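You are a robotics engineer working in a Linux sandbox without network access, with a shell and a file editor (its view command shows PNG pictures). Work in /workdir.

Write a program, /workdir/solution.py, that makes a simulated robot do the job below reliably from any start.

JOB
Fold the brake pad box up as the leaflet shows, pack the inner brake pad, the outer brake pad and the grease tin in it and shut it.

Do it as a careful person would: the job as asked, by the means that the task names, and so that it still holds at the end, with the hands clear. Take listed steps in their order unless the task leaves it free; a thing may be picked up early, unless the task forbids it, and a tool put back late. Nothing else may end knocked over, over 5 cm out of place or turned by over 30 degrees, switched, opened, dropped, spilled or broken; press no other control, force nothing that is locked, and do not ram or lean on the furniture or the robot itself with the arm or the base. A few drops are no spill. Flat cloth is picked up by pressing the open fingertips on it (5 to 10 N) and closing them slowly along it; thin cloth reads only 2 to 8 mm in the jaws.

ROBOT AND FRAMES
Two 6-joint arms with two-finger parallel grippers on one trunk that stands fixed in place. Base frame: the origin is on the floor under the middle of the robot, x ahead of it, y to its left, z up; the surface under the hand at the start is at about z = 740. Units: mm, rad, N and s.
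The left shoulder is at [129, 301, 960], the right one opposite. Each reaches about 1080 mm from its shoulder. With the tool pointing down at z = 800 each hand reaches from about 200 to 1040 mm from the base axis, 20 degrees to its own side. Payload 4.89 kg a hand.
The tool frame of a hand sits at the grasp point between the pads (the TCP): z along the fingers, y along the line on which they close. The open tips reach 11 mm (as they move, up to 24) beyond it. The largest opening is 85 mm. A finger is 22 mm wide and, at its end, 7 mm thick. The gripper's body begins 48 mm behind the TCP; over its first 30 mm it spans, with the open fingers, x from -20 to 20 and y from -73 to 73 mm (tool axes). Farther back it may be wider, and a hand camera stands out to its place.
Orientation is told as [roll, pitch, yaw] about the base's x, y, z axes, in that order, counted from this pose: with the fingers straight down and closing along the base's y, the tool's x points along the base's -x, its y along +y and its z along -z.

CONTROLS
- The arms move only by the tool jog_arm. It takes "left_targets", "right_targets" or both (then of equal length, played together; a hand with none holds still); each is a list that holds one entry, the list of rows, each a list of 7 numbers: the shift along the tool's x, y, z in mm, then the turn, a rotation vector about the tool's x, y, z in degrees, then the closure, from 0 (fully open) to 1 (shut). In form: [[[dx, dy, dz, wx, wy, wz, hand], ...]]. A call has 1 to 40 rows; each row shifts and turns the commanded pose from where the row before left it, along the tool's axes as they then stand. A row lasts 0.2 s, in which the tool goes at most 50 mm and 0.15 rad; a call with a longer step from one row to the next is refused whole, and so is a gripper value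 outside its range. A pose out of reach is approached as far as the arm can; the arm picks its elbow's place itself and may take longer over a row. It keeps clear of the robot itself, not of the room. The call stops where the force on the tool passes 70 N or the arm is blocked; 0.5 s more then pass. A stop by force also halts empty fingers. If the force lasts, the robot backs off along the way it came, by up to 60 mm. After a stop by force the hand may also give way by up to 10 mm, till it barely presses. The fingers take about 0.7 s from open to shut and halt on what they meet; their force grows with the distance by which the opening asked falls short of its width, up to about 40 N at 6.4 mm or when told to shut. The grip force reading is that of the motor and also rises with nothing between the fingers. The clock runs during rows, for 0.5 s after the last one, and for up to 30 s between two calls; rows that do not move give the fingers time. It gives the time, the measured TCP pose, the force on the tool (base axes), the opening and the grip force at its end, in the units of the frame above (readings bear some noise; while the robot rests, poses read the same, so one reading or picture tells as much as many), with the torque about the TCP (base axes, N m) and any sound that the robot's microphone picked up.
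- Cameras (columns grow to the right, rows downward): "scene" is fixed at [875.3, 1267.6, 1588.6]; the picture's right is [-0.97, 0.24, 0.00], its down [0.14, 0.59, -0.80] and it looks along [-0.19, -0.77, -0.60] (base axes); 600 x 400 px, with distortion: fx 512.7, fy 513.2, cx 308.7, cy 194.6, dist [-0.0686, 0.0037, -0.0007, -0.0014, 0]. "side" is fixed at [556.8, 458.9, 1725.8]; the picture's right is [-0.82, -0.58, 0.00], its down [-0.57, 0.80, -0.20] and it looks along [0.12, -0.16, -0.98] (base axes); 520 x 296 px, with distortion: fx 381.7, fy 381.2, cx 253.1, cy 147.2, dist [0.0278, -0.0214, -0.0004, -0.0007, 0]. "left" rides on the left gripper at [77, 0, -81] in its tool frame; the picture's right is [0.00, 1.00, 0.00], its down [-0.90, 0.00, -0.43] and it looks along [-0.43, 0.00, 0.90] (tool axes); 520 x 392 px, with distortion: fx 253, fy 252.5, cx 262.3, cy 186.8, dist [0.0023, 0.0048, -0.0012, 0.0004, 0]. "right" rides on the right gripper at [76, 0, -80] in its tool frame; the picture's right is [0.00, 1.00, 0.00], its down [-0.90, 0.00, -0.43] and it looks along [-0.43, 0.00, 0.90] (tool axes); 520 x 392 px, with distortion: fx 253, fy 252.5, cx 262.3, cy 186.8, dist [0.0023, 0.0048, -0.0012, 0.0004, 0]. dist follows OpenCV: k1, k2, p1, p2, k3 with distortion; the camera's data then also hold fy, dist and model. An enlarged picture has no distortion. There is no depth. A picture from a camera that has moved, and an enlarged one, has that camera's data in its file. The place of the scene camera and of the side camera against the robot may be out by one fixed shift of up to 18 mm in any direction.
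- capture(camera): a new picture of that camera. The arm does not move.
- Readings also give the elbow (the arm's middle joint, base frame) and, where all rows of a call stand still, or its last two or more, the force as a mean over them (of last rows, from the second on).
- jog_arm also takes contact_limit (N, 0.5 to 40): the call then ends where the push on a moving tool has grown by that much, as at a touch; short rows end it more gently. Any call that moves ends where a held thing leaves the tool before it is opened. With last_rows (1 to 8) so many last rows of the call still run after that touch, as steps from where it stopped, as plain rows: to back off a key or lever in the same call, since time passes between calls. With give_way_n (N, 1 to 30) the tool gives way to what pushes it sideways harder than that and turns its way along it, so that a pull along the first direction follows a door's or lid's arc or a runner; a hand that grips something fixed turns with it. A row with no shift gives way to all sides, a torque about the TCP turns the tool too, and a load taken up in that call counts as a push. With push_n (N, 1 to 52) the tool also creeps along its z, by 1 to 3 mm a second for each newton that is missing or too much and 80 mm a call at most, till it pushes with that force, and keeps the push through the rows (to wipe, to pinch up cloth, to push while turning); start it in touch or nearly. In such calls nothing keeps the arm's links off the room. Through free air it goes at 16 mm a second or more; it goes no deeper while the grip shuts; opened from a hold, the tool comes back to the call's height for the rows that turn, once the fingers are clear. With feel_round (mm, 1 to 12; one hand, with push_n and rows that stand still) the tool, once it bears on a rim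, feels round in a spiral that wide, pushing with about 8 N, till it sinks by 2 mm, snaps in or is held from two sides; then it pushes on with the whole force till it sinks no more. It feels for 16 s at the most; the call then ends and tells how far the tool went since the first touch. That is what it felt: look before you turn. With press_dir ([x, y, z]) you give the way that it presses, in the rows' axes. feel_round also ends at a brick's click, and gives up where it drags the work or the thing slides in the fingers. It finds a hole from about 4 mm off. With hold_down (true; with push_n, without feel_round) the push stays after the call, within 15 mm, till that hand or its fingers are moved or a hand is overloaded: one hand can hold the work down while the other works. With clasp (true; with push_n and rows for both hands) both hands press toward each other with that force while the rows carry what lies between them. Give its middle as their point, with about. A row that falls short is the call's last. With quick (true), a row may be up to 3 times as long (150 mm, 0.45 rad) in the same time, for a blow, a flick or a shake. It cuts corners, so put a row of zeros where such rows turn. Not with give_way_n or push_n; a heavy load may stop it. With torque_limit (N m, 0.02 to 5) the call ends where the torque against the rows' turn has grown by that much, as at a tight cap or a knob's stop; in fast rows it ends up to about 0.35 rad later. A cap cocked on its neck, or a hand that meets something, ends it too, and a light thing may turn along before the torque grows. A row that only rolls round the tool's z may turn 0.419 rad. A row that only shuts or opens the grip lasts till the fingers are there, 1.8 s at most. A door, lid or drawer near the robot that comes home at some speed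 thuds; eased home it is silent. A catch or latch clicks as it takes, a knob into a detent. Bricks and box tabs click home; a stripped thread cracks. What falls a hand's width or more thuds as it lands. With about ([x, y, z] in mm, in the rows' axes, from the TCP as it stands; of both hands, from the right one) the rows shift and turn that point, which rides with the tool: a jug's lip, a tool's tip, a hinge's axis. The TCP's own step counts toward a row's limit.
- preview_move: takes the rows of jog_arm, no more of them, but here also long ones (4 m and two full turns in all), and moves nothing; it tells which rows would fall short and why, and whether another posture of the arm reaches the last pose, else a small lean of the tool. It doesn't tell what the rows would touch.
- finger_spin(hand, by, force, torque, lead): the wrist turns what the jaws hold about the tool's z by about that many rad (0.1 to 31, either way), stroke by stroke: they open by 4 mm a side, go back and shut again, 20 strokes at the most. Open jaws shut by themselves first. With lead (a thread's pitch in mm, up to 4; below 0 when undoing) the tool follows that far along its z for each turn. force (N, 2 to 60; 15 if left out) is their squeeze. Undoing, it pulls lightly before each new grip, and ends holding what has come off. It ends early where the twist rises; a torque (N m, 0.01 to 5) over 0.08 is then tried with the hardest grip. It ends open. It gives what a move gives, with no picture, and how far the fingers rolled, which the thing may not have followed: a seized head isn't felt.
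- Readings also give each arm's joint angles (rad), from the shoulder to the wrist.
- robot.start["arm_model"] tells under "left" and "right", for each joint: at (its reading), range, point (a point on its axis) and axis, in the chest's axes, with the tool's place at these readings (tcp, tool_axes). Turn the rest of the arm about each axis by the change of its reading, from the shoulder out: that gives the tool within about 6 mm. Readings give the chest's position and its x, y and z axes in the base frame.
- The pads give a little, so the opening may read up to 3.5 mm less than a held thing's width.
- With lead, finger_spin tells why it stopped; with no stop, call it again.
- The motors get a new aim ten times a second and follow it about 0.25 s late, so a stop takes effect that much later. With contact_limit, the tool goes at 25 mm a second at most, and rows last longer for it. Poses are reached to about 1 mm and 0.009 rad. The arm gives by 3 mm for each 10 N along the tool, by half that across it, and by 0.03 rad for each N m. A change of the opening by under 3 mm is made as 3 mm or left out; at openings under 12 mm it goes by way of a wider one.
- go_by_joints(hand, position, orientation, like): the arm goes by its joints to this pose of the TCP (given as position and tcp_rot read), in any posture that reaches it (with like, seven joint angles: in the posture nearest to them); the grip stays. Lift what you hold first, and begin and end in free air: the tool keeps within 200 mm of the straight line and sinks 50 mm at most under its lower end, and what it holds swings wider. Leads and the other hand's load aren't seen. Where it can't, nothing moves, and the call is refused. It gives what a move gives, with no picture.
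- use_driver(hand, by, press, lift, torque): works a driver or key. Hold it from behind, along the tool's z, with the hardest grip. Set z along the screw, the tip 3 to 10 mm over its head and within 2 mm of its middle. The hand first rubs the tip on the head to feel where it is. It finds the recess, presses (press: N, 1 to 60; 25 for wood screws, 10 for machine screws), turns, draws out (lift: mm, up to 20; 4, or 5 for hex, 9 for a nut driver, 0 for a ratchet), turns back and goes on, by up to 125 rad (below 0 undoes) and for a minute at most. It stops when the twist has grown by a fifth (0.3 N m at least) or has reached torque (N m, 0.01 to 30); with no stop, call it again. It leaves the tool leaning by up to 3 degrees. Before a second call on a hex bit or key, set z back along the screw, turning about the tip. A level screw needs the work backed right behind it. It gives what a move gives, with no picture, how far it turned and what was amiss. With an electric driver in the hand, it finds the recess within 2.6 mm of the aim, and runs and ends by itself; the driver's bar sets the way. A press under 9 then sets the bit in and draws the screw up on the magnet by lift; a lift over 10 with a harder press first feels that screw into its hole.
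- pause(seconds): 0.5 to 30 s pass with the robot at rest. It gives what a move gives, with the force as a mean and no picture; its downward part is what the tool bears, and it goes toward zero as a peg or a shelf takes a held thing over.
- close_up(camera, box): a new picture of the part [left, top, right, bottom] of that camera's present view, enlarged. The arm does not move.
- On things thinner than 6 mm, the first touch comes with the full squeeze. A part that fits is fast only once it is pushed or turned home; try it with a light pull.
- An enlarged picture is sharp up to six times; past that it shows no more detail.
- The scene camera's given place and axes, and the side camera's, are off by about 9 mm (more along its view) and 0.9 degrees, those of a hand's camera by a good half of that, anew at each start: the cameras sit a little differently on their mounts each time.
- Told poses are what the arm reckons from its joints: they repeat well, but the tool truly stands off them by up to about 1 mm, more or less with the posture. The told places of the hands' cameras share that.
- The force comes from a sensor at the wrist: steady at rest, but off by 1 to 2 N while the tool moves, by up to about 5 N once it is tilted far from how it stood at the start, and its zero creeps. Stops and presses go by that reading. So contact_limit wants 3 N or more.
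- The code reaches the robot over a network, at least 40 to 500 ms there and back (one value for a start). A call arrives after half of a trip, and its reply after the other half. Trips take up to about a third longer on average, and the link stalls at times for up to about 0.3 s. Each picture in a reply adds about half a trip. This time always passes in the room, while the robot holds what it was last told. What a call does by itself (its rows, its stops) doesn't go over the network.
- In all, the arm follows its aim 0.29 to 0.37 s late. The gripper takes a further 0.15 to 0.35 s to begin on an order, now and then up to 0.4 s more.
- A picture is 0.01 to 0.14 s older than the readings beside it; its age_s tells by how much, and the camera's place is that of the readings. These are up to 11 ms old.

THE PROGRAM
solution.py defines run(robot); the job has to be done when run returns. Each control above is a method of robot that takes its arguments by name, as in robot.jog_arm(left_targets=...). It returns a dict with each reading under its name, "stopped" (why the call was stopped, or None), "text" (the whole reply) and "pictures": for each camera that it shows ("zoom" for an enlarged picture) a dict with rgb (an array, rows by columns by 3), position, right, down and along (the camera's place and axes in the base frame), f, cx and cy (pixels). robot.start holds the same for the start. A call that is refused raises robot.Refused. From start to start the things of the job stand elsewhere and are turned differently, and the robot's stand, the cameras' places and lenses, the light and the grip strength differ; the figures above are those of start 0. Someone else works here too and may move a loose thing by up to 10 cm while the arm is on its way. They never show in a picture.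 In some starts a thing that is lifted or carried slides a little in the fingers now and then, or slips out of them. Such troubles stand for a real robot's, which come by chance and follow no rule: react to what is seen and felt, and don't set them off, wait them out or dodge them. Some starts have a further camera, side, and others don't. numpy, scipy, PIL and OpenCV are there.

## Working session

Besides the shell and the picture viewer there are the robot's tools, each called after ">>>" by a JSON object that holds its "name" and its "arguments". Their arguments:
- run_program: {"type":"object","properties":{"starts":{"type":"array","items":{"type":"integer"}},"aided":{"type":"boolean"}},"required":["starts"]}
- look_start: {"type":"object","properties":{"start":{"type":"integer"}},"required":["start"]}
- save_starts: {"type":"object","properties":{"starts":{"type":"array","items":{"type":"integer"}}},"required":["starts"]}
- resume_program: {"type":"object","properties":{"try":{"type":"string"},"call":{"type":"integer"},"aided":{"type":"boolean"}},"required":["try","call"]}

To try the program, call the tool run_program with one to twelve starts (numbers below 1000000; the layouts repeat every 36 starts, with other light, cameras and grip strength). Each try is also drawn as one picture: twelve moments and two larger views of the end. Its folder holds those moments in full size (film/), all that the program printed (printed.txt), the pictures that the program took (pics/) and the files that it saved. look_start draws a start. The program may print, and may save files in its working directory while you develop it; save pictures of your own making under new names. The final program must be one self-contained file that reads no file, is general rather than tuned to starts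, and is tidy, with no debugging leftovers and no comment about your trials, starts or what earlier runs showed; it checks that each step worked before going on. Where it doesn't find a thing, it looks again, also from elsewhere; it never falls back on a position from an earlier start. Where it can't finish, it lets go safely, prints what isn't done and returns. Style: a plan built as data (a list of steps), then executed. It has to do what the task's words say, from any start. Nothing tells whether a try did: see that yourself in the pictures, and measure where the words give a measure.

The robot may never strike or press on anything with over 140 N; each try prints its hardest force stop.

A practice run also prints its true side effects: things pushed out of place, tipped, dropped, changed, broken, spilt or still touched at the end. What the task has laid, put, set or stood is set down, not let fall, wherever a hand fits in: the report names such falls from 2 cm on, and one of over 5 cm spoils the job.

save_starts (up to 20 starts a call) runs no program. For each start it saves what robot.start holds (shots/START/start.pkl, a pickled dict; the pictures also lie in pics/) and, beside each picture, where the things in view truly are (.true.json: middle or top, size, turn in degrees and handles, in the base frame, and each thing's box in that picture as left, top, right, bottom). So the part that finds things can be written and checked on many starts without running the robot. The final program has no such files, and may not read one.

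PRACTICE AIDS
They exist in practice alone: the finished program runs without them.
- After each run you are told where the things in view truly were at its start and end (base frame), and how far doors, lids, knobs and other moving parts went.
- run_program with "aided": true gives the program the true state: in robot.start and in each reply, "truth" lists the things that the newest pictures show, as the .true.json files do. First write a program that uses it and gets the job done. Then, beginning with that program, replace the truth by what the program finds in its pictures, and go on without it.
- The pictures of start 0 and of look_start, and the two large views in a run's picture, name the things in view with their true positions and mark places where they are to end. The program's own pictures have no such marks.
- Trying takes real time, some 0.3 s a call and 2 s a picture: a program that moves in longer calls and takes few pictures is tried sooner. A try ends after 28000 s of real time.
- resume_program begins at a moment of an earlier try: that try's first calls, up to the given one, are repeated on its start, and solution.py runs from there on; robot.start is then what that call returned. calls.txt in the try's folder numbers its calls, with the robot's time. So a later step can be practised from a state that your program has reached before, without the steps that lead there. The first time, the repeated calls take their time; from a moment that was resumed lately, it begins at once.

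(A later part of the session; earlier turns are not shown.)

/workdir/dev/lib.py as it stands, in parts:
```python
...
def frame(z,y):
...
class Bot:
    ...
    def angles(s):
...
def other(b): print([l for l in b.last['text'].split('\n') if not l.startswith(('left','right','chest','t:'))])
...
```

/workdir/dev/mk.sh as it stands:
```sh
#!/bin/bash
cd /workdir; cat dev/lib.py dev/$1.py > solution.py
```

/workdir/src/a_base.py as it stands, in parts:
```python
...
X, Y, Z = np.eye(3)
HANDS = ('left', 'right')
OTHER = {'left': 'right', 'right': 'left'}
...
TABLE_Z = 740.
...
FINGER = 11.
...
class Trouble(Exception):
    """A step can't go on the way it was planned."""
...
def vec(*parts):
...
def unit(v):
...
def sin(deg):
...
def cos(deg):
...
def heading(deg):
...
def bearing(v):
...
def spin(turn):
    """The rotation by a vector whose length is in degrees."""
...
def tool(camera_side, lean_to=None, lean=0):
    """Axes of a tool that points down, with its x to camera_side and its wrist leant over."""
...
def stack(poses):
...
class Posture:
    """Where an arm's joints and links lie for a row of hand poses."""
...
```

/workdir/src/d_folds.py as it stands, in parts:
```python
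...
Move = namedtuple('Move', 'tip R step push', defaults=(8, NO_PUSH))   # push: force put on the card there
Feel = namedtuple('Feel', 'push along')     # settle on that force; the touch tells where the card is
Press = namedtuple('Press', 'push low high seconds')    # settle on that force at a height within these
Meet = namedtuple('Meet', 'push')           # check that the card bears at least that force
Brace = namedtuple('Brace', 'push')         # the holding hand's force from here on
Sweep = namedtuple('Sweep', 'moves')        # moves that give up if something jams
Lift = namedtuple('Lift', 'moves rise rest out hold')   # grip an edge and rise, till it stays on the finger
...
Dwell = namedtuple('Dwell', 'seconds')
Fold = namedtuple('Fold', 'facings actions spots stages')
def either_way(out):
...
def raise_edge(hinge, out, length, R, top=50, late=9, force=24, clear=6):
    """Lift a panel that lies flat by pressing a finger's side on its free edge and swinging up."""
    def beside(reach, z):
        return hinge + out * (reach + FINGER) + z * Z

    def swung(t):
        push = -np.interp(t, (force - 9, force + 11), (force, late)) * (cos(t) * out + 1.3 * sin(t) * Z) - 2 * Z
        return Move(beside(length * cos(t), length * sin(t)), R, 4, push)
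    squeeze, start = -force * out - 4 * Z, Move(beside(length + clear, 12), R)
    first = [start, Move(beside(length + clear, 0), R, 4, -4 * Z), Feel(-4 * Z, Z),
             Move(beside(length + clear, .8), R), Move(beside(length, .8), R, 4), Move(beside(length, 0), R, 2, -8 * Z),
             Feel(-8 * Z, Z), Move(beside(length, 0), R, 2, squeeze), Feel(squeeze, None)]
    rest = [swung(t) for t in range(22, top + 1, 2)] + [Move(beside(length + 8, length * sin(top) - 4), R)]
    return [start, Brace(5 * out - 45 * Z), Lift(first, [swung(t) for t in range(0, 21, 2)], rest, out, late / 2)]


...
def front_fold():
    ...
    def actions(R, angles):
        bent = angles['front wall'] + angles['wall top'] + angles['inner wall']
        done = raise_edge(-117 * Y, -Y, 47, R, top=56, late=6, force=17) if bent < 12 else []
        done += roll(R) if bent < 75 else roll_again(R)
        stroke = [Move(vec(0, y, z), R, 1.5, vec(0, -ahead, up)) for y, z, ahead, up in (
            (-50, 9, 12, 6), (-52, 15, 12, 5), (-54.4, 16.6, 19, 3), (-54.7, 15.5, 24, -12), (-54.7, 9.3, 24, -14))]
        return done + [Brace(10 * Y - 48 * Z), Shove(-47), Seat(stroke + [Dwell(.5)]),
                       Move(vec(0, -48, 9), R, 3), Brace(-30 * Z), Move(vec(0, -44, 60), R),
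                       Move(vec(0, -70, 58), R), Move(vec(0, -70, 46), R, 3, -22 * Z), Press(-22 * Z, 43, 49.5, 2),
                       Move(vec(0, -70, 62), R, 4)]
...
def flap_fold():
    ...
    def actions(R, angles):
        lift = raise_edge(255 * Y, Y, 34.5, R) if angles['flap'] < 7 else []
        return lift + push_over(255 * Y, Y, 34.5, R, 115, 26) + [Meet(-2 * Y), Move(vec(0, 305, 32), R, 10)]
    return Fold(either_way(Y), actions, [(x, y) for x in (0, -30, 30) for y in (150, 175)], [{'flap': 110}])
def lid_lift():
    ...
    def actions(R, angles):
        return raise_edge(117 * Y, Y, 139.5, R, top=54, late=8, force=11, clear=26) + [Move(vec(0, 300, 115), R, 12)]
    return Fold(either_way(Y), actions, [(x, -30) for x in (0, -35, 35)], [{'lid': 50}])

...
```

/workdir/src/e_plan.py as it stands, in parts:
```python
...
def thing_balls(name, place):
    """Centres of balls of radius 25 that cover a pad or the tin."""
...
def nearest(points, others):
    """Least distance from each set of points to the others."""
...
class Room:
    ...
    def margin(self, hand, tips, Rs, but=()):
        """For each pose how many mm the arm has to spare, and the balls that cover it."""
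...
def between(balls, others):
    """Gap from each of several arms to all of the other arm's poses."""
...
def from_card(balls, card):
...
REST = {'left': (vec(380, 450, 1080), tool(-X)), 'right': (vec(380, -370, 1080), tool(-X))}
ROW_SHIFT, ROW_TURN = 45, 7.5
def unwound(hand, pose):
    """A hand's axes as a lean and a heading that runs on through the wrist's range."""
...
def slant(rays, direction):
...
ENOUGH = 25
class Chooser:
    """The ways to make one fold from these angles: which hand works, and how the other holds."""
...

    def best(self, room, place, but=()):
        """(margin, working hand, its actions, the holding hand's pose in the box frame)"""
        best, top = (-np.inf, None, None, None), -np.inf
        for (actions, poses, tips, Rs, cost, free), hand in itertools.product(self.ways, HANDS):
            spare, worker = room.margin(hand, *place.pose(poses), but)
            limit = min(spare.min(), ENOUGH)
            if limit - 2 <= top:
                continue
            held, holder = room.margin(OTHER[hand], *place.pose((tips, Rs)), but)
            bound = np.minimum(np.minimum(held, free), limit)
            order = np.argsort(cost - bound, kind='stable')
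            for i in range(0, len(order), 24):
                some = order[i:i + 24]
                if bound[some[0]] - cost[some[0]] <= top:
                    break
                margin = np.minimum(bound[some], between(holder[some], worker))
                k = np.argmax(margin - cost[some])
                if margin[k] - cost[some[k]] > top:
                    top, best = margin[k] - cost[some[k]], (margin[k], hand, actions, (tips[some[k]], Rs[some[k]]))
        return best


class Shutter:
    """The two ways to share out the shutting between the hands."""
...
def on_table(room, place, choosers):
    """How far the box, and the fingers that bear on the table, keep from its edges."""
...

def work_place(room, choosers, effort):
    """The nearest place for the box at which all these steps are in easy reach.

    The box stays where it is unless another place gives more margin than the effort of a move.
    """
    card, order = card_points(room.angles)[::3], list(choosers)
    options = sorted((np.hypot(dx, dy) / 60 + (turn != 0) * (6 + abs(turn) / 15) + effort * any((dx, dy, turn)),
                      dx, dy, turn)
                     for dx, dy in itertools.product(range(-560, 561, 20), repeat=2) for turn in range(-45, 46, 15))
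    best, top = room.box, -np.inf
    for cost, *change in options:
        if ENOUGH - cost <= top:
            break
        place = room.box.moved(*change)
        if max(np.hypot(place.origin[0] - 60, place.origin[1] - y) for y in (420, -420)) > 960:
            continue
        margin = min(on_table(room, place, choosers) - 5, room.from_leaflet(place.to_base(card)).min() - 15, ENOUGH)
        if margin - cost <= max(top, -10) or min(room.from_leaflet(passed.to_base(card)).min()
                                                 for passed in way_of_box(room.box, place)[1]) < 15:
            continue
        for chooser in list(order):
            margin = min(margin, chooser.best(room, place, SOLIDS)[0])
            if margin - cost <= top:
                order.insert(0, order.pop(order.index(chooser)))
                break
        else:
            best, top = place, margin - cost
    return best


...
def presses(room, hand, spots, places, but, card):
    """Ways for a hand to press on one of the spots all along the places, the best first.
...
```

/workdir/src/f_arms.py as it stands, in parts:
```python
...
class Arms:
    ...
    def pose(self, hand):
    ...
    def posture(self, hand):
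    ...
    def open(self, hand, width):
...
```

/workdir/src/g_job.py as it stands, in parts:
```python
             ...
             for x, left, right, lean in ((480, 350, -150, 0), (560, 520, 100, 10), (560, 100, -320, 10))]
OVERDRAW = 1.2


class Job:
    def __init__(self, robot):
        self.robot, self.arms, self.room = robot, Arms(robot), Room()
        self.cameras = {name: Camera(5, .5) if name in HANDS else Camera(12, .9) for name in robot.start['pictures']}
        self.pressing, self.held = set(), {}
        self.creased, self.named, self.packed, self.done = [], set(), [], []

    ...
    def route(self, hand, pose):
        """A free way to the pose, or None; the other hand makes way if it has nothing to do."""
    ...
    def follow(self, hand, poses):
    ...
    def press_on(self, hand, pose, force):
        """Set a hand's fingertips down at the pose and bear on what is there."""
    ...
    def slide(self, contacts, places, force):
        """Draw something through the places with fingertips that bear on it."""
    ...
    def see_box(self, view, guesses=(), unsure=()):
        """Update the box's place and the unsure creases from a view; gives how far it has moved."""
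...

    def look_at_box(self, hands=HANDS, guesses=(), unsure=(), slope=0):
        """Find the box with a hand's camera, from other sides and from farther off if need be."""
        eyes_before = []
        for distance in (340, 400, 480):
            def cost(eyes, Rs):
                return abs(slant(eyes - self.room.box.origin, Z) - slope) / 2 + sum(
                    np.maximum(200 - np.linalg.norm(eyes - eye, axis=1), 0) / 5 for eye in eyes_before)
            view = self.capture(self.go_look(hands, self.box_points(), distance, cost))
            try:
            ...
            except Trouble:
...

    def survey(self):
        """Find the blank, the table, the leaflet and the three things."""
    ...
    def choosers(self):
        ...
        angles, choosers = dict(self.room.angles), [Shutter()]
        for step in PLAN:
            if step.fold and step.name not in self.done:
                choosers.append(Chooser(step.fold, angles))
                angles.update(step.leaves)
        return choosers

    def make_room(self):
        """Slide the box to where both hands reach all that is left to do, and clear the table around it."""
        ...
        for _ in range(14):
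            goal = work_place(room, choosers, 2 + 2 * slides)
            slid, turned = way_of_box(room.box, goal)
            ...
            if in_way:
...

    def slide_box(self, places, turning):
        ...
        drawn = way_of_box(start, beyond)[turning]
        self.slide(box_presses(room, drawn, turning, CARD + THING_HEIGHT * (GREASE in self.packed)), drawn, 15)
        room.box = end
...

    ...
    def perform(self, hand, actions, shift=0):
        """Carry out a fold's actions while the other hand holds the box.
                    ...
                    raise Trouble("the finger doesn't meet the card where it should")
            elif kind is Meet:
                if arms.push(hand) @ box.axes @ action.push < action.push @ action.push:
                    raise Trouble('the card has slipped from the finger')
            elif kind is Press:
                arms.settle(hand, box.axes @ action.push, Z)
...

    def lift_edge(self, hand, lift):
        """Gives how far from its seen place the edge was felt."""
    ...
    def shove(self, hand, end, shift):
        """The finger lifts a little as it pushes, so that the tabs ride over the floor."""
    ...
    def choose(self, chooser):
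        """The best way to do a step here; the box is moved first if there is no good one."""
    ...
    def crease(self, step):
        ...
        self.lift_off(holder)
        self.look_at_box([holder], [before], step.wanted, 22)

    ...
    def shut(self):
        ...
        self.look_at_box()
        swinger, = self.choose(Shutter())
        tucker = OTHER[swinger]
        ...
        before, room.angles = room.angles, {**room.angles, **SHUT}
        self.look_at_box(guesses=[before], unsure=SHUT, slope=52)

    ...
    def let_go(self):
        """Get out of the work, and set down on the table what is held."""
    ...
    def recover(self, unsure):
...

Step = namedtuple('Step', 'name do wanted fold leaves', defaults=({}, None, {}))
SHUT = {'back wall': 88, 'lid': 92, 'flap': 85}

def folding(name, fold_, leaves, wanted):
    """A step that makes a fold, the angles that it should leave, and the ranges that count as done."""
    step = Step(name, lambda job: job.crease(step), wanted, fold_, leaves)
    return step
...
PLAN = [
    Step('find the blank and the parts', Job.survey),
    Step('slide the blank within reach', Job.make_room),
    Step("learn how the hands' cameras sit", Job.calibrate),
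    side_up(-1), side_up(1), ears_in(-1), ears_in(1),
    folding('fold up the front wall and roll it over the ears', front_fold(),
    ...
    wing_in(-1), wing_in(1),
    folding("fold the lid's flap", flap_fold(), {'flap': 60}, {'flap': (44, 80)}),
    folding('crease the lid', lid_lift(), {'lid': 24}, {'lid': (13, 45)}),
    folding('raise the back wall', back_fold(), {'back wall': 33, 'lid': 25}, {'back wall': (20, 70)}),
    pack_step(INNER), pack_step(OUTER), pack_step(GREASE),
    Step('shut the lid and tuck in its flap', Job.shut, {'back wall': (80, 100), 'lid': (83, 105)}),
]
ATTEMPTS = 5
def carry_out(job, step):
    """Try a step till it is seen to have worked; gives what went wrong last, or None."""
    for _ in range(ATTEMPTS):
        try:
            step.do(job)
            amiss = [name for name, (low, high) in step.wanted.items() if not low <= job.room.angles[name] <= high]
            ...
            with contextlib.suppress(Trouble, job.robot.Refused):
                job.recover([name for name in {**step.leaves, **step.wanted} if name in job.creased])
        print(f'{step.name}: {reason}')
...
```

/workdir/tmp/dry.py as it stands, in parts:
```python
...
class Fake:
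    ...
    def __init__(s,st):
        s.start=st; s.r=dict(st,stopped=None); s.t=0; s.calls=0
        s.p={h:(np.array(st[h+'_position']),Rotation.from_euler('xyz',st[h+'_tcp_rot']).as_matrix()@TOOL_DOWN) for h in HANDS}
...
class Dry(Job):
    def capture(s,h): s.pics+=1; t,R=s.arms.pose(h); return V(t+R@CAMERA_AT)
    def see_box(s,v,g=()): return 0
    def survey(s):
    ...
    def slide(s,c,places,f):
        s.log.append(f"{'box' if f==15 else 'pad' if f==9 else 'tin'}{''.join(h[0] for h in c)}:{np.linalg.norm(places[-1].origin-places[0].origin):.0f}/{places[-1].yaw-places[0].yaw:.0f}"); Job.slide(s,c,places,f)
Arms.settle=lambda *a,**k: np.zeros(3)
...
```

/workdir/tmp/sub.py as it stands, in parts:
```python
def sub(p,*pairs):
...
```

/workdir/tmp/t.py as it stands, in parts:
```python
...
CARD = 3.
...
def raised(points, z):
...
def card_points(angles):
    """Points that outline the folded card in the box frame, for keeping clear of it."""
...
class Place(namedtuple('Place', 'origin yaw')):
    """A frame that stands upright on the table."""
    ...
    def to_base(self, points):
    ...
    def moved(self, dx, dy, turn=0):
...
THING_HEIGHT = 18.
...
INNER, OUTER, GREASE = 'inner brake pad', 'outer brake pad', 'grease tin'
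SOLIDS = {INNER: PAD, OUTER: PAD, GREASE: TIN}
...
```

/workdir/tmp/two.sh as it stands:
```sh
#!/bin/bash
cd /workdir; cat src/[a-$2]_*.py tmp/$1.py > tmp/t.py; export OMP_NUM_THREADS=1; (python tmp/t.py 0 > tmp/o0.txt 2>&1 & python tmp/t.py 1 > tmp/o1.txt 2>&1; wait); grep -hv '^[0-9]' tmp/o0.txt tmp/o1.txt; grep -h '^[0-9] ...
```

```bash
cd /workdir/tmp; cat sub.py; cat > e1.py <<'EOF'
from sub import sub
sub('d',
'''Meet = namedtuple('Meet', 'push')           # check that the card bears at least that force
''','',
'def raise_edge(<...>def push_over',
'''def raise_edge(hinge, out, length, R, forces=((36, 23), (52, 11)), top=52, clear=6, angle=0):
    """Lift a panel that lies flat, or nearly, by pressing a finger's side on its free edge and swinging up.

    forces are pairs of an angle and the force along the panel there.
    """
    def beside(reach, z):
        return hinge + out * (reach + FINGER) + z * Z

    def swung(t):
        push = -np.interp(t, *zip(*forces)) * (cos(t) * out + sin(t) * Z) - 3 * Z
        return Move(beside(length * cos(t), length * (sin(t) - sin(angle))), R, 4, push)
    edge, squeeze, start = length * cos(angle), -forces[0][1] * out - 4 * Z, Move(beside(length + clear, 12), R)
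    first = [start, Move(beside(length + clear, 0), R, 4, -4 * Z), Feel(-4 * Z, Z),
             Move(beside(length + clear, .8), R), Move(beside(edge, .8), R, 4), Move(beside(edge, 0), R, 2, -8 * Z),
             Feel(-8 * Z, Z), Move(beside(edge, 0), R, 2, squeeze), Feel(squeeze, None)]
    check = max(forces[0][0], 20)
    rise, rest = ([swung(t) for t in np.arange(*span, 2)] for span in ((angle, check + 1), (check + 2, top + 1)))
    away = Move(beside(length + 8, length * sin(top) - 4), R)
    return [start, Brace(5 * out - 45 * Z), Lift(first, rise, rest + [Dwell(1.5), away], out, forces[-1][1] / 2)]


def push_over''',
"top=56, late=6, force=17)", "((8, 17), (28, 6)), 56)",
"+ [Meet(-2 * Y), Move(", "+ [Move(",
'''        return raise_edge(117 * Y, Y, 139.5, R, top=54, late=8, force=11, clear=26) + [Move(vec(0, 300, 115), R, 12)]
    return Fold(either_way(Y), actions, [(x, -30) for x in (0, -35, 35)], [{'lid': 50}])''',
'''        lift = raise_edge(117 * Y, Y, 139.5, R, ((2, 11), (22, 8)), 58, 26, np.clip(angles['lid'], 0, 12))
        return lift + [Move(vec(0, 300, 115), R, 12)]
    return Fold(either_way(Y), actions, [(x, -30) for x in (0, -35, 35)], [{'lid': 56}])''')
sub('e',
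'def routes(<...>def side_step',
'''def routes(hand, start, goal, winding):
    """Ways between two poses, as lists of poses: up, across at some height, and down."""
    def over(pose, height):
        tip = pose[0] + max(height - pose[0][2], 0) * Z
        arm = Posture(hand, *stack([(tip, pose[1])]))
        inward = unit((arm.shoulder[0] - tip) * (1, 1, 0))
        return tip + inward * np.clip((25 - arm.slack[0]) / 2, 0, (tip[2] - pose[0][2]) / 2)
    first, last, chance = unwound(hand, start), unwound(hand, goal), np.random.default_rng(0)
    for height in TABLE_Z + vec(0, 70, 130, 210, 290, 360):
        up, down = over(start, height), over(goal, height)
        middle = (up + down) / 2
        aside = np.cross(unit(down - up + 1e-3), Z)
        bends = [k * (REST[hand][0] - middle) * (1, 1, 0) for k in (0, .3, .6, 1)] + [130 * aside, -130 * aside]
        for bend in chance.normal(size=(40, 3)) * (130, 130, 40) if winding else bends:
            turned = first + (last - first) * (chance.random(4) if winding else .5)
            stops = [(start[0], first), (up, first), (middle + bend, turned), (down, last), (goal[0], last)]
            poses = []
            for (p, a), (q, b) in zip(stops, stops[1:]):
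                n = int(np.ceil(max(np.linalg.norm(q - p) / ROW_SHIFT, np.linalg.norm(b - a) / ROW_TURN) - 1e-6))
                poses += [(p + (q - p) * k, spin((a + (b - a) * k)[:3]) @ tool(heading((a + (b - a) * k)[3])))
                          for k in np.arange(1, n + 1) / max(n, 1)]
            if min(tip[2] for tip, _ in poses or [goal]) >= min(start[0][2], goal[0][2]) - 1:
                yield poses or [goal]


def plan_route(room, hand, start, goal, other, carried=None, winding=False):
    """The shortest way that keeps clear of everything, or None. other are the other arm's balls."""
    card = room.card(6)

    def margins(poses, between_them=(1 / 3, 2 / 3)):
        tips, Rs = stack(poses)
        spare, balls = room.margin(hand, tips, Rs, [carried])
        before = np.concatenate([balls[:1], balls[:-1]])
        free = 2 * np.min([from_card(balls + k * (before - balls), card) for k in (0, *between_them)], 0)
        if carried:
            load = np.array([thing_balls(carried, Place(tip + 12 * Z, bearing(R[:, 0]))) for tip, R in poses])
            free = np.minimum(free, 2 * nearest(load, card) - 50)
        return np.minimum.reduce([spare, free, between(balls, other[None]) - 10])

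    def height_cost(poses):
        return sum(tip[2] - TABLE_Z for tip, _ in poses) / 50 if carried else 0
    least = min(margins([start, goal], ()).min(), 2) - 2
    ways = [(len(poses) + height_cost(poses) + (np.maximum(20 - spare, 0) ** 2).sum() / 40, poses)
            for poses in routes(hand, start, goal, winding) for spare in [margins([start] + poses)] if spare.min() >= least]
    return min(ways, key=lambda way: way[0])[1] if ways else None


def side_step''',
'''    def best(self, room, place, but=()):
        """(margin, working hand, its actions, the holding hand's pose in the box frame)"""
        best, top = (-np.inf, None, None, None), -np.inf
        for (actions, poses, tips, Rs, cost, free), hand in itertools.product(self.ways, HANDS):
            spare, worker = room.margin(hand, *place.pose(poses), but)
            limit = min(spare.min(), ENOUGH)
            if limit - 2 <= top:
''','''    def best(self, room, place, but=(), tried=()):
        """(margin, working hand, its actions, the holding hand's pose in the box frame)

        Of ways with about the same margin, one that hasn't been tried is taken.
        """
        best, top = (-np.inf, None, None, None), -np.inf
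        for (actions, poses, tips, Rs, cost, free), hand in itertools.product(self.ways, HANDS):
            spare, worker = room.margin(hand, *place.pose(poses), but)
            limit = min(spare.min(), ENOUGH)
            cost = cost + 8 * min(tried.count((hand, tuple(actions[0].R[:, 0]))), 2)
            if limit - 2 <= top:
''',
'''    def best(self, room, place, but=()):
        """(margin, the hand''','''    def best(self, room, place, but=(), tried=()):
        """(margin, the hand''',
'def work_place(room, choosers, effort):','def work_place(room, choosers, effort, turns=range(-45, 46, 15)):',
"for turn in range(-45, 46, 15))","for turn in turns)",
'def box_presses(<...>    if turning:\n',
'''def box_presses(room, places, turning, packed):
    """{hand: (spot, tool axes)} for sliding the box with one hand or turning it with two."""
    standing = card_points(room.angles)
    standing = np.concatenate([-100 * Z[None], standing[standing[:, 2] > 8]])
    spots = [(0, 47), (0, -43)] + [(0, 0)] * (not packed)
    if turning:
        spots = [(60, 45), (-60, 45), (60, -45), (-60, -45)] + [(0, 200)] * (room.angles['lid'] < 5)
    ways = {hand: presses(room, hand, raised(spots, CARD), places, SOLIDS, lambda place: place.to_base(standing))
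            for hand in HANDS}
    if turning:
''')
EOF
python e1.py; cd ..; grep -n "spots = \[(0, 47)" -A3 src/e_plan.py
```

```text
def sub(p,*pairs):
    p='/workdir/src/'+[f for f in __import__('os').listdir('/workdir/src') if f.startswith(p+'_')][0]
    s=open(p).read()
    for a,b in zip(pairs[::2],pairs[1::2]):
        if '...' in a and a.count('<...>'):
            x,y=a.split('<...>'); assert s.count(x)==1,(p,x,s.count(x)); i=s.index(x); k=s.index(y,i+len(x)) if y else len(s); s=s[:i]+b+s[k:]
        else:
            assert s.count(a)==1,(p,a,s.count(a)); s=s.replace(a,b)
    open(p,'w').write(s)
345:    spots = [(0, 47), (0, -43)] + [(0, 0)] * (not packed)
346-    if turning:
347-        spots = [(60, 45), (-60, 45), (60, -45), (-60, -45)] + [(0, 200)] * (room.angles['lid'] < 5)
348-    ways = {hand: presses(room, hand, raised(spots, CARD), places, SOLIDS, lambda place: place.to_base(standing))
```

```bash
cd /workdir/tmp; cat > e2.py <<'EOF'
from sub import sub
sub('g',
'''OVERDRAW = 1.2
''','''OVERDRAW = 1.2
# Where a camera best stands: on a cone of some angle about an axis of the box frame.
FROM_ABOVE, ASLANT, FROM_BEHIND, FROM_LOW = (Z, 0), (Z, 22), (vec(0, .7, 1), 0), (Z, 52)
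''',
"self.creased, self.named, self.packed, self.done = [], set(), [], []",
"self.creased, self.named, self.packed, self.done, self.tried = [], set(), [], [], []",
'''unsure=(), slope=0):
        """Find the box with a hand's camera, from other sides and from farther off if need be."""
        eyes_before = []''','''unsure=(), sight=FROM_ABOVE):
        """Find the box with a hand's camera, from other sides and from farther off if need be."""
        box, (axis, slope), eyes_before = self.room.box, sight, []''',
"abs(slant(eyes - self.room.box.origin, Z) - slope)", "abs(slant(eyes - box.origin, box.axes @ axis) - slope)",
"goal = work_place(room, choosers, 2 + 2 * slides)", "goal = work_place(room, choosers, 2 + 2 * slides, [0] if self.packed else range(-45, 46, 15))",
"self.slide(box_presses(room, drawn, turning, CARD + THING_HEIGHT * (GREASE in self.packed)), drawn, 15)",
"self.slide(box_presses(room, drawn, turning, self.packed), drawn, 30 if self.packed else 15)",
'''            elif kind is Meet:
                if arms.push(hand) @ box.axes @ action.push < action.push @ action.push:
                    raise Trouble('the card has slipped from the finger')
''','',
'    def choose(<...>        self.press_on(holder',
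'''    def choose(self, chooser, wanted=4):
        """The best way to do a step here; the box is moved first if none has the wanted margin."""
        room = self.room
        if min(chooser.best(room, room.box)[0], on_table(room, room.box, [chooser])) < wanted:
            self.make_room()
        way = chooser.best(room, room.box, tried=self.tried)
        if way[0] < 0:
            raise Trouble('the hands have no room for this step')
        return way[1:]

    def crease(self, step):
        room = self.room
        hand, actions, hold = self.choose(Chooser(step.fold, room.angles))
        holder = OTHER[hand]
        self.tried.append((hand, tuple(actions[0].R[:, 0])))
''',
"self.look_at_box([holder], [before], step.wanted, 22)","self.look_at_box([holder], [before], step.wanted, step.sight)",
"swinger, = self.choose(Shutter())","swinger, = self.choose(Shutter(), 0)",
"unsure=SHUT, slope=52)","unsure=SHUT, sight=FROM_LOW)",
'''    def recover(self, unsure):<...>    def leave''',
'''    def recover(self, step):
        """Get clear, and see how the box now lies and how far the step's creases have come."""
        self.let_go()
        if self.room.table is not None:
            unsure = [name for name in {**step.leaves, **step.wanted} if name in self.creased]
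            self.look_at_box(HANDS, [{**self.room.angles, **step.leaves}], unsure, step.sight)

''',
"Step = namedtuple('Step', 'name do wanted fold leaves', defaults=({}, None, {}))",
"Step = namedtuple('Step', 'name do wanted fold leaves sight', defaults=({}, None, {}, FROM_ABOVE))",
"def folding(name, fold_, leaves, wanted):","def folding(name, fold_, leaves, wanted, sight=ASLANT):",
"wanted, fold_, leaves)","wanted, fold_, leaves, sight)",
"{'flap': (44, 80)})","{'flap': (44, 80)}, FROM_BEHIND)",
"{'lid': 24}, {'lid': (13, 45)})","{'lid': 18}, {'lid': (11, 45)}, FROM_BEHIND)",
"{'back wall': 33, 'lid': 25}, {'back wall': (20, 70)}),","{'back wall': 33, 'lid': 20}, {'back wall': (20, 70)}, FROM_BEHIND),\n    Step('make sure of room for shutting', lambda job: job.choose(Shutter(), 10)),",
"Job.shut, {'back wall': (80, 100), 'lid': (83, 105)})","Job.shut, {'back wall': (80, 100), 'lid': (83, 105)},\n         leaves=SHUT, sight=FROM_LOW)",
"job.recover([name for name in {**step.leaves, **step.wanted} if name in job.creased])","job.recover(step)",
'''    for _ in range(ATTEMPTS):
        try:
            step.do''','''    job.tried.clear()
    for _ in range(ATTEMPTS):
        try:
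            step.do''')
sub('e','def work_place(room, choosers, effort, turns=range(-45, 46, 15)):','def work_place(room, choosers, effort, turns):')
EOF
python e2.py; cd ..; python - <<'EOF'
s=open('tmp/dry.py').read()
s=s.replace("def see_box(s,v,g=()): return 0","def see_box(s,v,g=(),u=()): return 0\n    def lift_edge(s,h,l): s.perform(h,l.moves+l.rise+l.rest); return 0\n    def shove(s,h,e,sh): s.arms.clicks=2")
s=s.replace("s.r=dict(st,stopped=None)","s.r=dict(st,stopped=None,text='')")
s=s.replace("for step in PLAN:\n        try: j.survey() if step is PLAN[0] else step.do(j)\n","for step in PLAN:\n        j.tried.clear()\n        if step.fold: j.room.box=j.room.box.moved(1.6,0)\n        try: j.survey() if step is PLAN[0] else step.do(j)\n")
s=s.replace("'box' if f==15","'box' if f>=15")
open('tmp/dry.py','w').write(s)
EOF
grep -n "def plan():" -B6 -A16 src/g_job.py
```

```text
22-        """A free way to the pose, or None; the other hand makes way if it has nothing to do."""
23-        arms, other = self.arms, OTHER[hand]
24-
25-        def leg(start, goal):
26-            return plan_route(self.room, hand, start, goal, arms.posture(other).balls[0], self.held.get(hand))
27-
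28:        def plan():
29-            direct = leg(arms.aim[hand], pose)
30-            if direct or hand in self.held:
31-                return direct
32-            legs = leg(arms.aim[hand], REST[hand]), leg(REST[hand], pose)
33-            return legs[0] + legs[1] if all(legs) else None
34-        arms.aim[hand] = arms.pose(hand)
35-        near = between(Posture(hand, *stack([pose])).balls, arms.posture(other).balls)[0] < 30
36-        poses = None if near and self.is_idle(other) else plan()
37-        if poses is None and self.is_idle(other):
38-            self.part(other)
39-            poses = plan()
40-        return poses
41-
42-    def follow(self, hand, poses):
43-        if poses is None:
44-            raise Trouble(f'the {hand} arm has no free way')
```

```bash
cd /workdir/tmp; cat > e3.py <<'EOF'
from sub import sub
sub('g','def route(self, hand, pose):','def route(self, hand, pose, winding=False):',
"arms.posture(other).balls[0], self.held.get(hand))","arms.posture(other).balls[0], self.held.get(hand), winding)",
"self.follow(hand, self.route(hand, pose))","self.follow(hand, self.route(hand, pose) or self.route(hand, pose, winding=True))")
EOF
python e3.py; cd ..; time timeout 570 tmp/two.sh dry g | cut -c1-230
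```

```text
  File "/workdir/tmp/t.py", line 614
    def push_overdef push_over(hinge, out, length, R, end, radius):
                     ^^^^^^^^^
SyntaxError: expected '('
  File "/workdir/tmp/t.py", line 614
    def push_overdef push_over(hinge, out, length, R, end, radius):
                     ^^^^^^^^^
SyntaxError: expected '('
real	0m0.067s
user	0m0.074s
sys	0m0.024s
```

```bash
cd /workdir; sed -i 's/def push_overdef push_over/def push_over/' src/d_folds.py; sed -i 's/def side_stepdef side_step/def side_step/' src/e_plan.py; grep -n "def box_presses" -A24 src/e_plan.py
```

```text
341:def box_presses(room, places, turning, packed):
342-    """{hand: (spot, tool axes)} for sliding the box with one hand or turning it with two."""
343-    standing = card_points(room.angles)
344-    standing = np.concatenate([-100 * Z[None], standing[standing[:, 2] > 8]])
345-    spots = [(0, 47), (0, -43)] + [(0, 0)] * (not packed)
346-    if turning:
347-        spots = [(60, 45), (-60, 45), (60, -45), (-60, -45)] + [(0, 200)] * (room.angles['lid'] < 5)
348-    ways = {hand: presses(room, hand, raised(spots, CARD), places, SOLIDS, lambda place: place.to_base(standing))
349-            for hand in HANDS}
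350-    if turning:
351-    if turning:
352-        found = [(min(a[0], b[0]) + np.linalg.norm(a[1] - b[1]) / 20, {'left': a[1:3], 'right': b[1:3]})
353-                 for a, b in itertools.product(ways['left'][::6][:40], ways['right'][::6][:40])
354-                 if np.linalg.norm(a[1] - b[1]) > 140 and between(a[3], b[3]).min() > 15]
355-    else:
356-        found = [(way[0], {hand: way[1:3]}) for hand in HANDS for way in ways[hand][:1]]
357-    if not found:
358-        raise Trouble('the box is out of reach for sliding')
359-    return max(found, key=lambda way: way[0])[1]
360-
361-
362-def free_ground(room, name, balls):
363-    """How far a thing, given by its balls at each of some places, lies from all else on the table."""
364-    return np.minimum.reduce([nearest(balls, room.card()) - 25, nearest(balls, room.loose([name])) - 50,
365-                              room.from_leaflet(balls).min(1) - 32, room.from_table_edge(balls).min(1) - 40])
```

```bash
cd /workdir; sed -i '351d' src/e_plan.py; sed -i 's/spots = \[(0, 47), (0, -43)\] + \[(0, 0)\] \* (not packed)/spots = [(0, 0)] * (not packed) + [(0, 47), (0, -43)]/' src/e_plan.py; time timeout 570 tmp/two.sh dry g | cut -c1-230
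```

```text
0 o>l117 g>l225 boxl:175/0 boxlr:0/-18 at [623. 210.] 110 m11 | 965s 310c 47p cpu 36
1 o>l387 boxl:208/0 boxl:120/0 at [553. 215.] 128 m25 | 917s 293c 45p cpu 18
2 o>l279 g>l270 boxl:193/0 boxl:122/0 at [651. 124.] 106 m13 padl:105/0 | 1008s 316c 49p cpu 32
3 boxl:34/0 at [696.  14.] 339 m21 padl:95/0 padr:54/0 | 962s 285c 46p cpu 15
4 boxl:161/0 at [534.  21.] 353 m25 | 886s 272c 42p cpu 12
5 boxl:120/0 at [ 571. -111.] 95 m22 boxl:72/0 padr:121/0 tinr:30/0 | 971s 297c 47p cpu 15
6 boxl:192/0 at [497. -95.] 279 m24 padr:47/0 | 948s 280c 44p cpu 14
7 o>l166 boxl:204/0 at [606. 165.] 132 m25 padl:105/0 | 935s 294c 46p cpu 17
8 g>l153 boxl:136/0 boxlr:0/54 at [523. 245.] 183 m18 | 930s 299c 45p cpu 34
9 o>r106 g>r108 boxl:107/0 boxlr:0/36 at [662. -59.] 117 m25 padr:87/0 | 1034s 321c 49p cpu 22
10 boxl:120/0 boxlr:0/18 at [625. -55.] 107 m25 | 954s 289c 43p cpu 16
11 o>l268 g>l240 boxl:208/0 boxl:129/0 at [586. 215.] 100 m11 | 971s 305c 47p cpu 30
12 o>l47 boxl:196/0 boxl:144/0 at [462. -86.] 266 m22 padr:75/0 | 1029s 305c 47p cpu 24
13 i>r135 o>r211 g>r223 boxl:208/0 boxl:129/0 at [ 575. -211.] 54 m25 | 997s 321c 49p cpu 22
14 o>r171 boxl:198/0 g>l67 boxl:48/0 at [655.  77.] 114 m25 padl:90/0 | 990s 314c 49p cpu 21
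15 g>l75 boxl:54/0 boxlr:0/36 at [632. 291.] 175 m18 padl:45/0 | 944s 300c 47p cpu 31
16 o>l384 g>l318 padl:54/0 i>l34 boxl:208/0 boxl:120/0 at [537. 150.] 304 m24 | 1045s 330c 51p cpu 32
17 boxl:190/0 g>l95 boxl:99/0 at [587. 163.] 144 m25 padl:47/0 | 954s 301c 47p cpu 19
18 boxl:204/0 at [569. 189.] 142 m21 | 880s 272c 42p cpu 13
19 boxl:187/0 at [581. 165.] 150 m20 padl:60/0 | 906s 281c 44p cpu 17
20 o>l215 g>l221 boxl:208/0 boxl:120/0 at [439.  99.] 282 m21 | 974s 304c 47p cpu 22
21 o>l354 g>l218 boxl:197/0 boxl:187/0 at [576. 151.] 340 m25 padl:45/0 | 1041s 317c 49p cpu 24
22 o>r229 boxl:175/0 at [ 602. -109.] 107 m25 | 940s 286c 44p cpu 16
23 boxlr:0/36 at [ 618. -121.] 121 m25 padr:225/0 | 955s 288c 44p cpu 16
24 o>l170 boxl:206/0 boxlr:0/18 at [602. 174.] 123 m25 padl:76/0 | 959s 307c 47p cpu 25
25 o>l197 g>l197 boxl:200/0 boxl:193/0 at [588. 150.] 332 m25 padl:30/0 | 979s 314c 49p cpu 20
26 g>l91 o>l256 boxl:154/0 at [661. 178.] 99 m10 boxlr:0/36 padl:75/0 | 990s 318c 49p cpu 28
27 g>l95 boxl:122/0 boxlr:0/36 at [659. -62.] 116 m25 padr:54/0 padr:45/0 | 1016s 316c 49p cpu 21
28 boxl:168/0 at [616. -71.] 106 m25 | 918s 274c 42p cpu 15
29 boxl:87/0 at [605. 174.] 124 m25 padl:142/0 | 903s 279c 44p cpu 15
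30 i>l309 g>l183 boxl:209/0 boxl:76/0 at [599. 197.] 119 m18 | 962s 308c 47p cpu 32
31 boxl:129/0 boxlr:0/18 at [ 611. -118.] 109 m25 boxl:24/0 | 962s 294c 44p cpu 18
32 o>l462 g>l450 padl:15/0 i>l47 boxl:202/0 boxl:192/0 boxl:54/0 at [623. 184.] 113 m14 | 1052s 338c 52p cpu 36
33 boxl:107/0 at [607. 189.] 125 m19 padl:120/0 | 894s 279c 44p cpu 20
34 g>l151 boxl:192/0 boxl:87/0 at [579. 136.] 162 m25 | 953s 295c 45p cpu 19
35 o>l91 g>l291 boxl:140/0 at [554. 186.] 308 m24 padl:60/0 | 954s 303c 48p cpu 20
real	7m6.644s
user	12m5.037s
sys	0m49.984s
```

```bash
cd /workdir; ./mk.sh; cat sm.sh lg.sh st.sh
```

```text
#!/bin/bash
# sm.sh run: troubles and the last sighting of each start
for d in /workdir/runs/$(printf %03d $1)_*; do echo "== $(basename $d)"; grep -E "TROUBLE|why|Traceback|Error|REFUSED|END|SOUND.*(thud|crack)" $d/log.txt | sed 's/  */ /g; s/\[ /[/g' | cut -c1-${W:-200} | head -${N:-12}; grep "see share" $d/log.txt | tail -1 | sed 's/  */ /g' | cut -c1-260; done
#!/bin/bash
# lg.sh run[_startN] [from to]: the log without moves, or all of it between two calls
r=${1%%_*}; s=${1#*_}; [ "$s" = "$1" ] && s='*' || s=start$s
f=$(ls -d /workdir/runs/$(printf %03d $r)_$s | head -1)/log.txt
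if [ -z "$2" ]; then grep -v '^\[[0-9 ]*\]      ' $f; else awk -v a=$2 -v b=$3 '{n=substr($1,2)+0} n>=a&&n<=b' $f; fi | sed 's/  */ /g; s/\[ /[/g; s/ \]/]/g; s/the commanded pose.*//; s/(the readings.*//' | cut -c1-${W:-230}
#!/bin/bash
# st.sh run_start step [lines]: the moves of a step
r=${1%%_*}; f=/workdir/runs/$(printf %03d $r)_start${1#*_}/log.txt
awk -v s="===== $2 " 'index($0,"=====")&&on{exit} index($0,s){on=1} on' $f | sed 's/  */ /g; s/\[ /[/g; s/ \]/]/g; s/ w 0$//; s/^\[\([0-9]*\) [0-9]*\]/\1/; s/ left / L/; s/ right / R/; s/ other.*//; s/ tip//; s/ push//' | cut -c1-${W:-150} | tail -n +${4:-1} | head -${3:-40}
```

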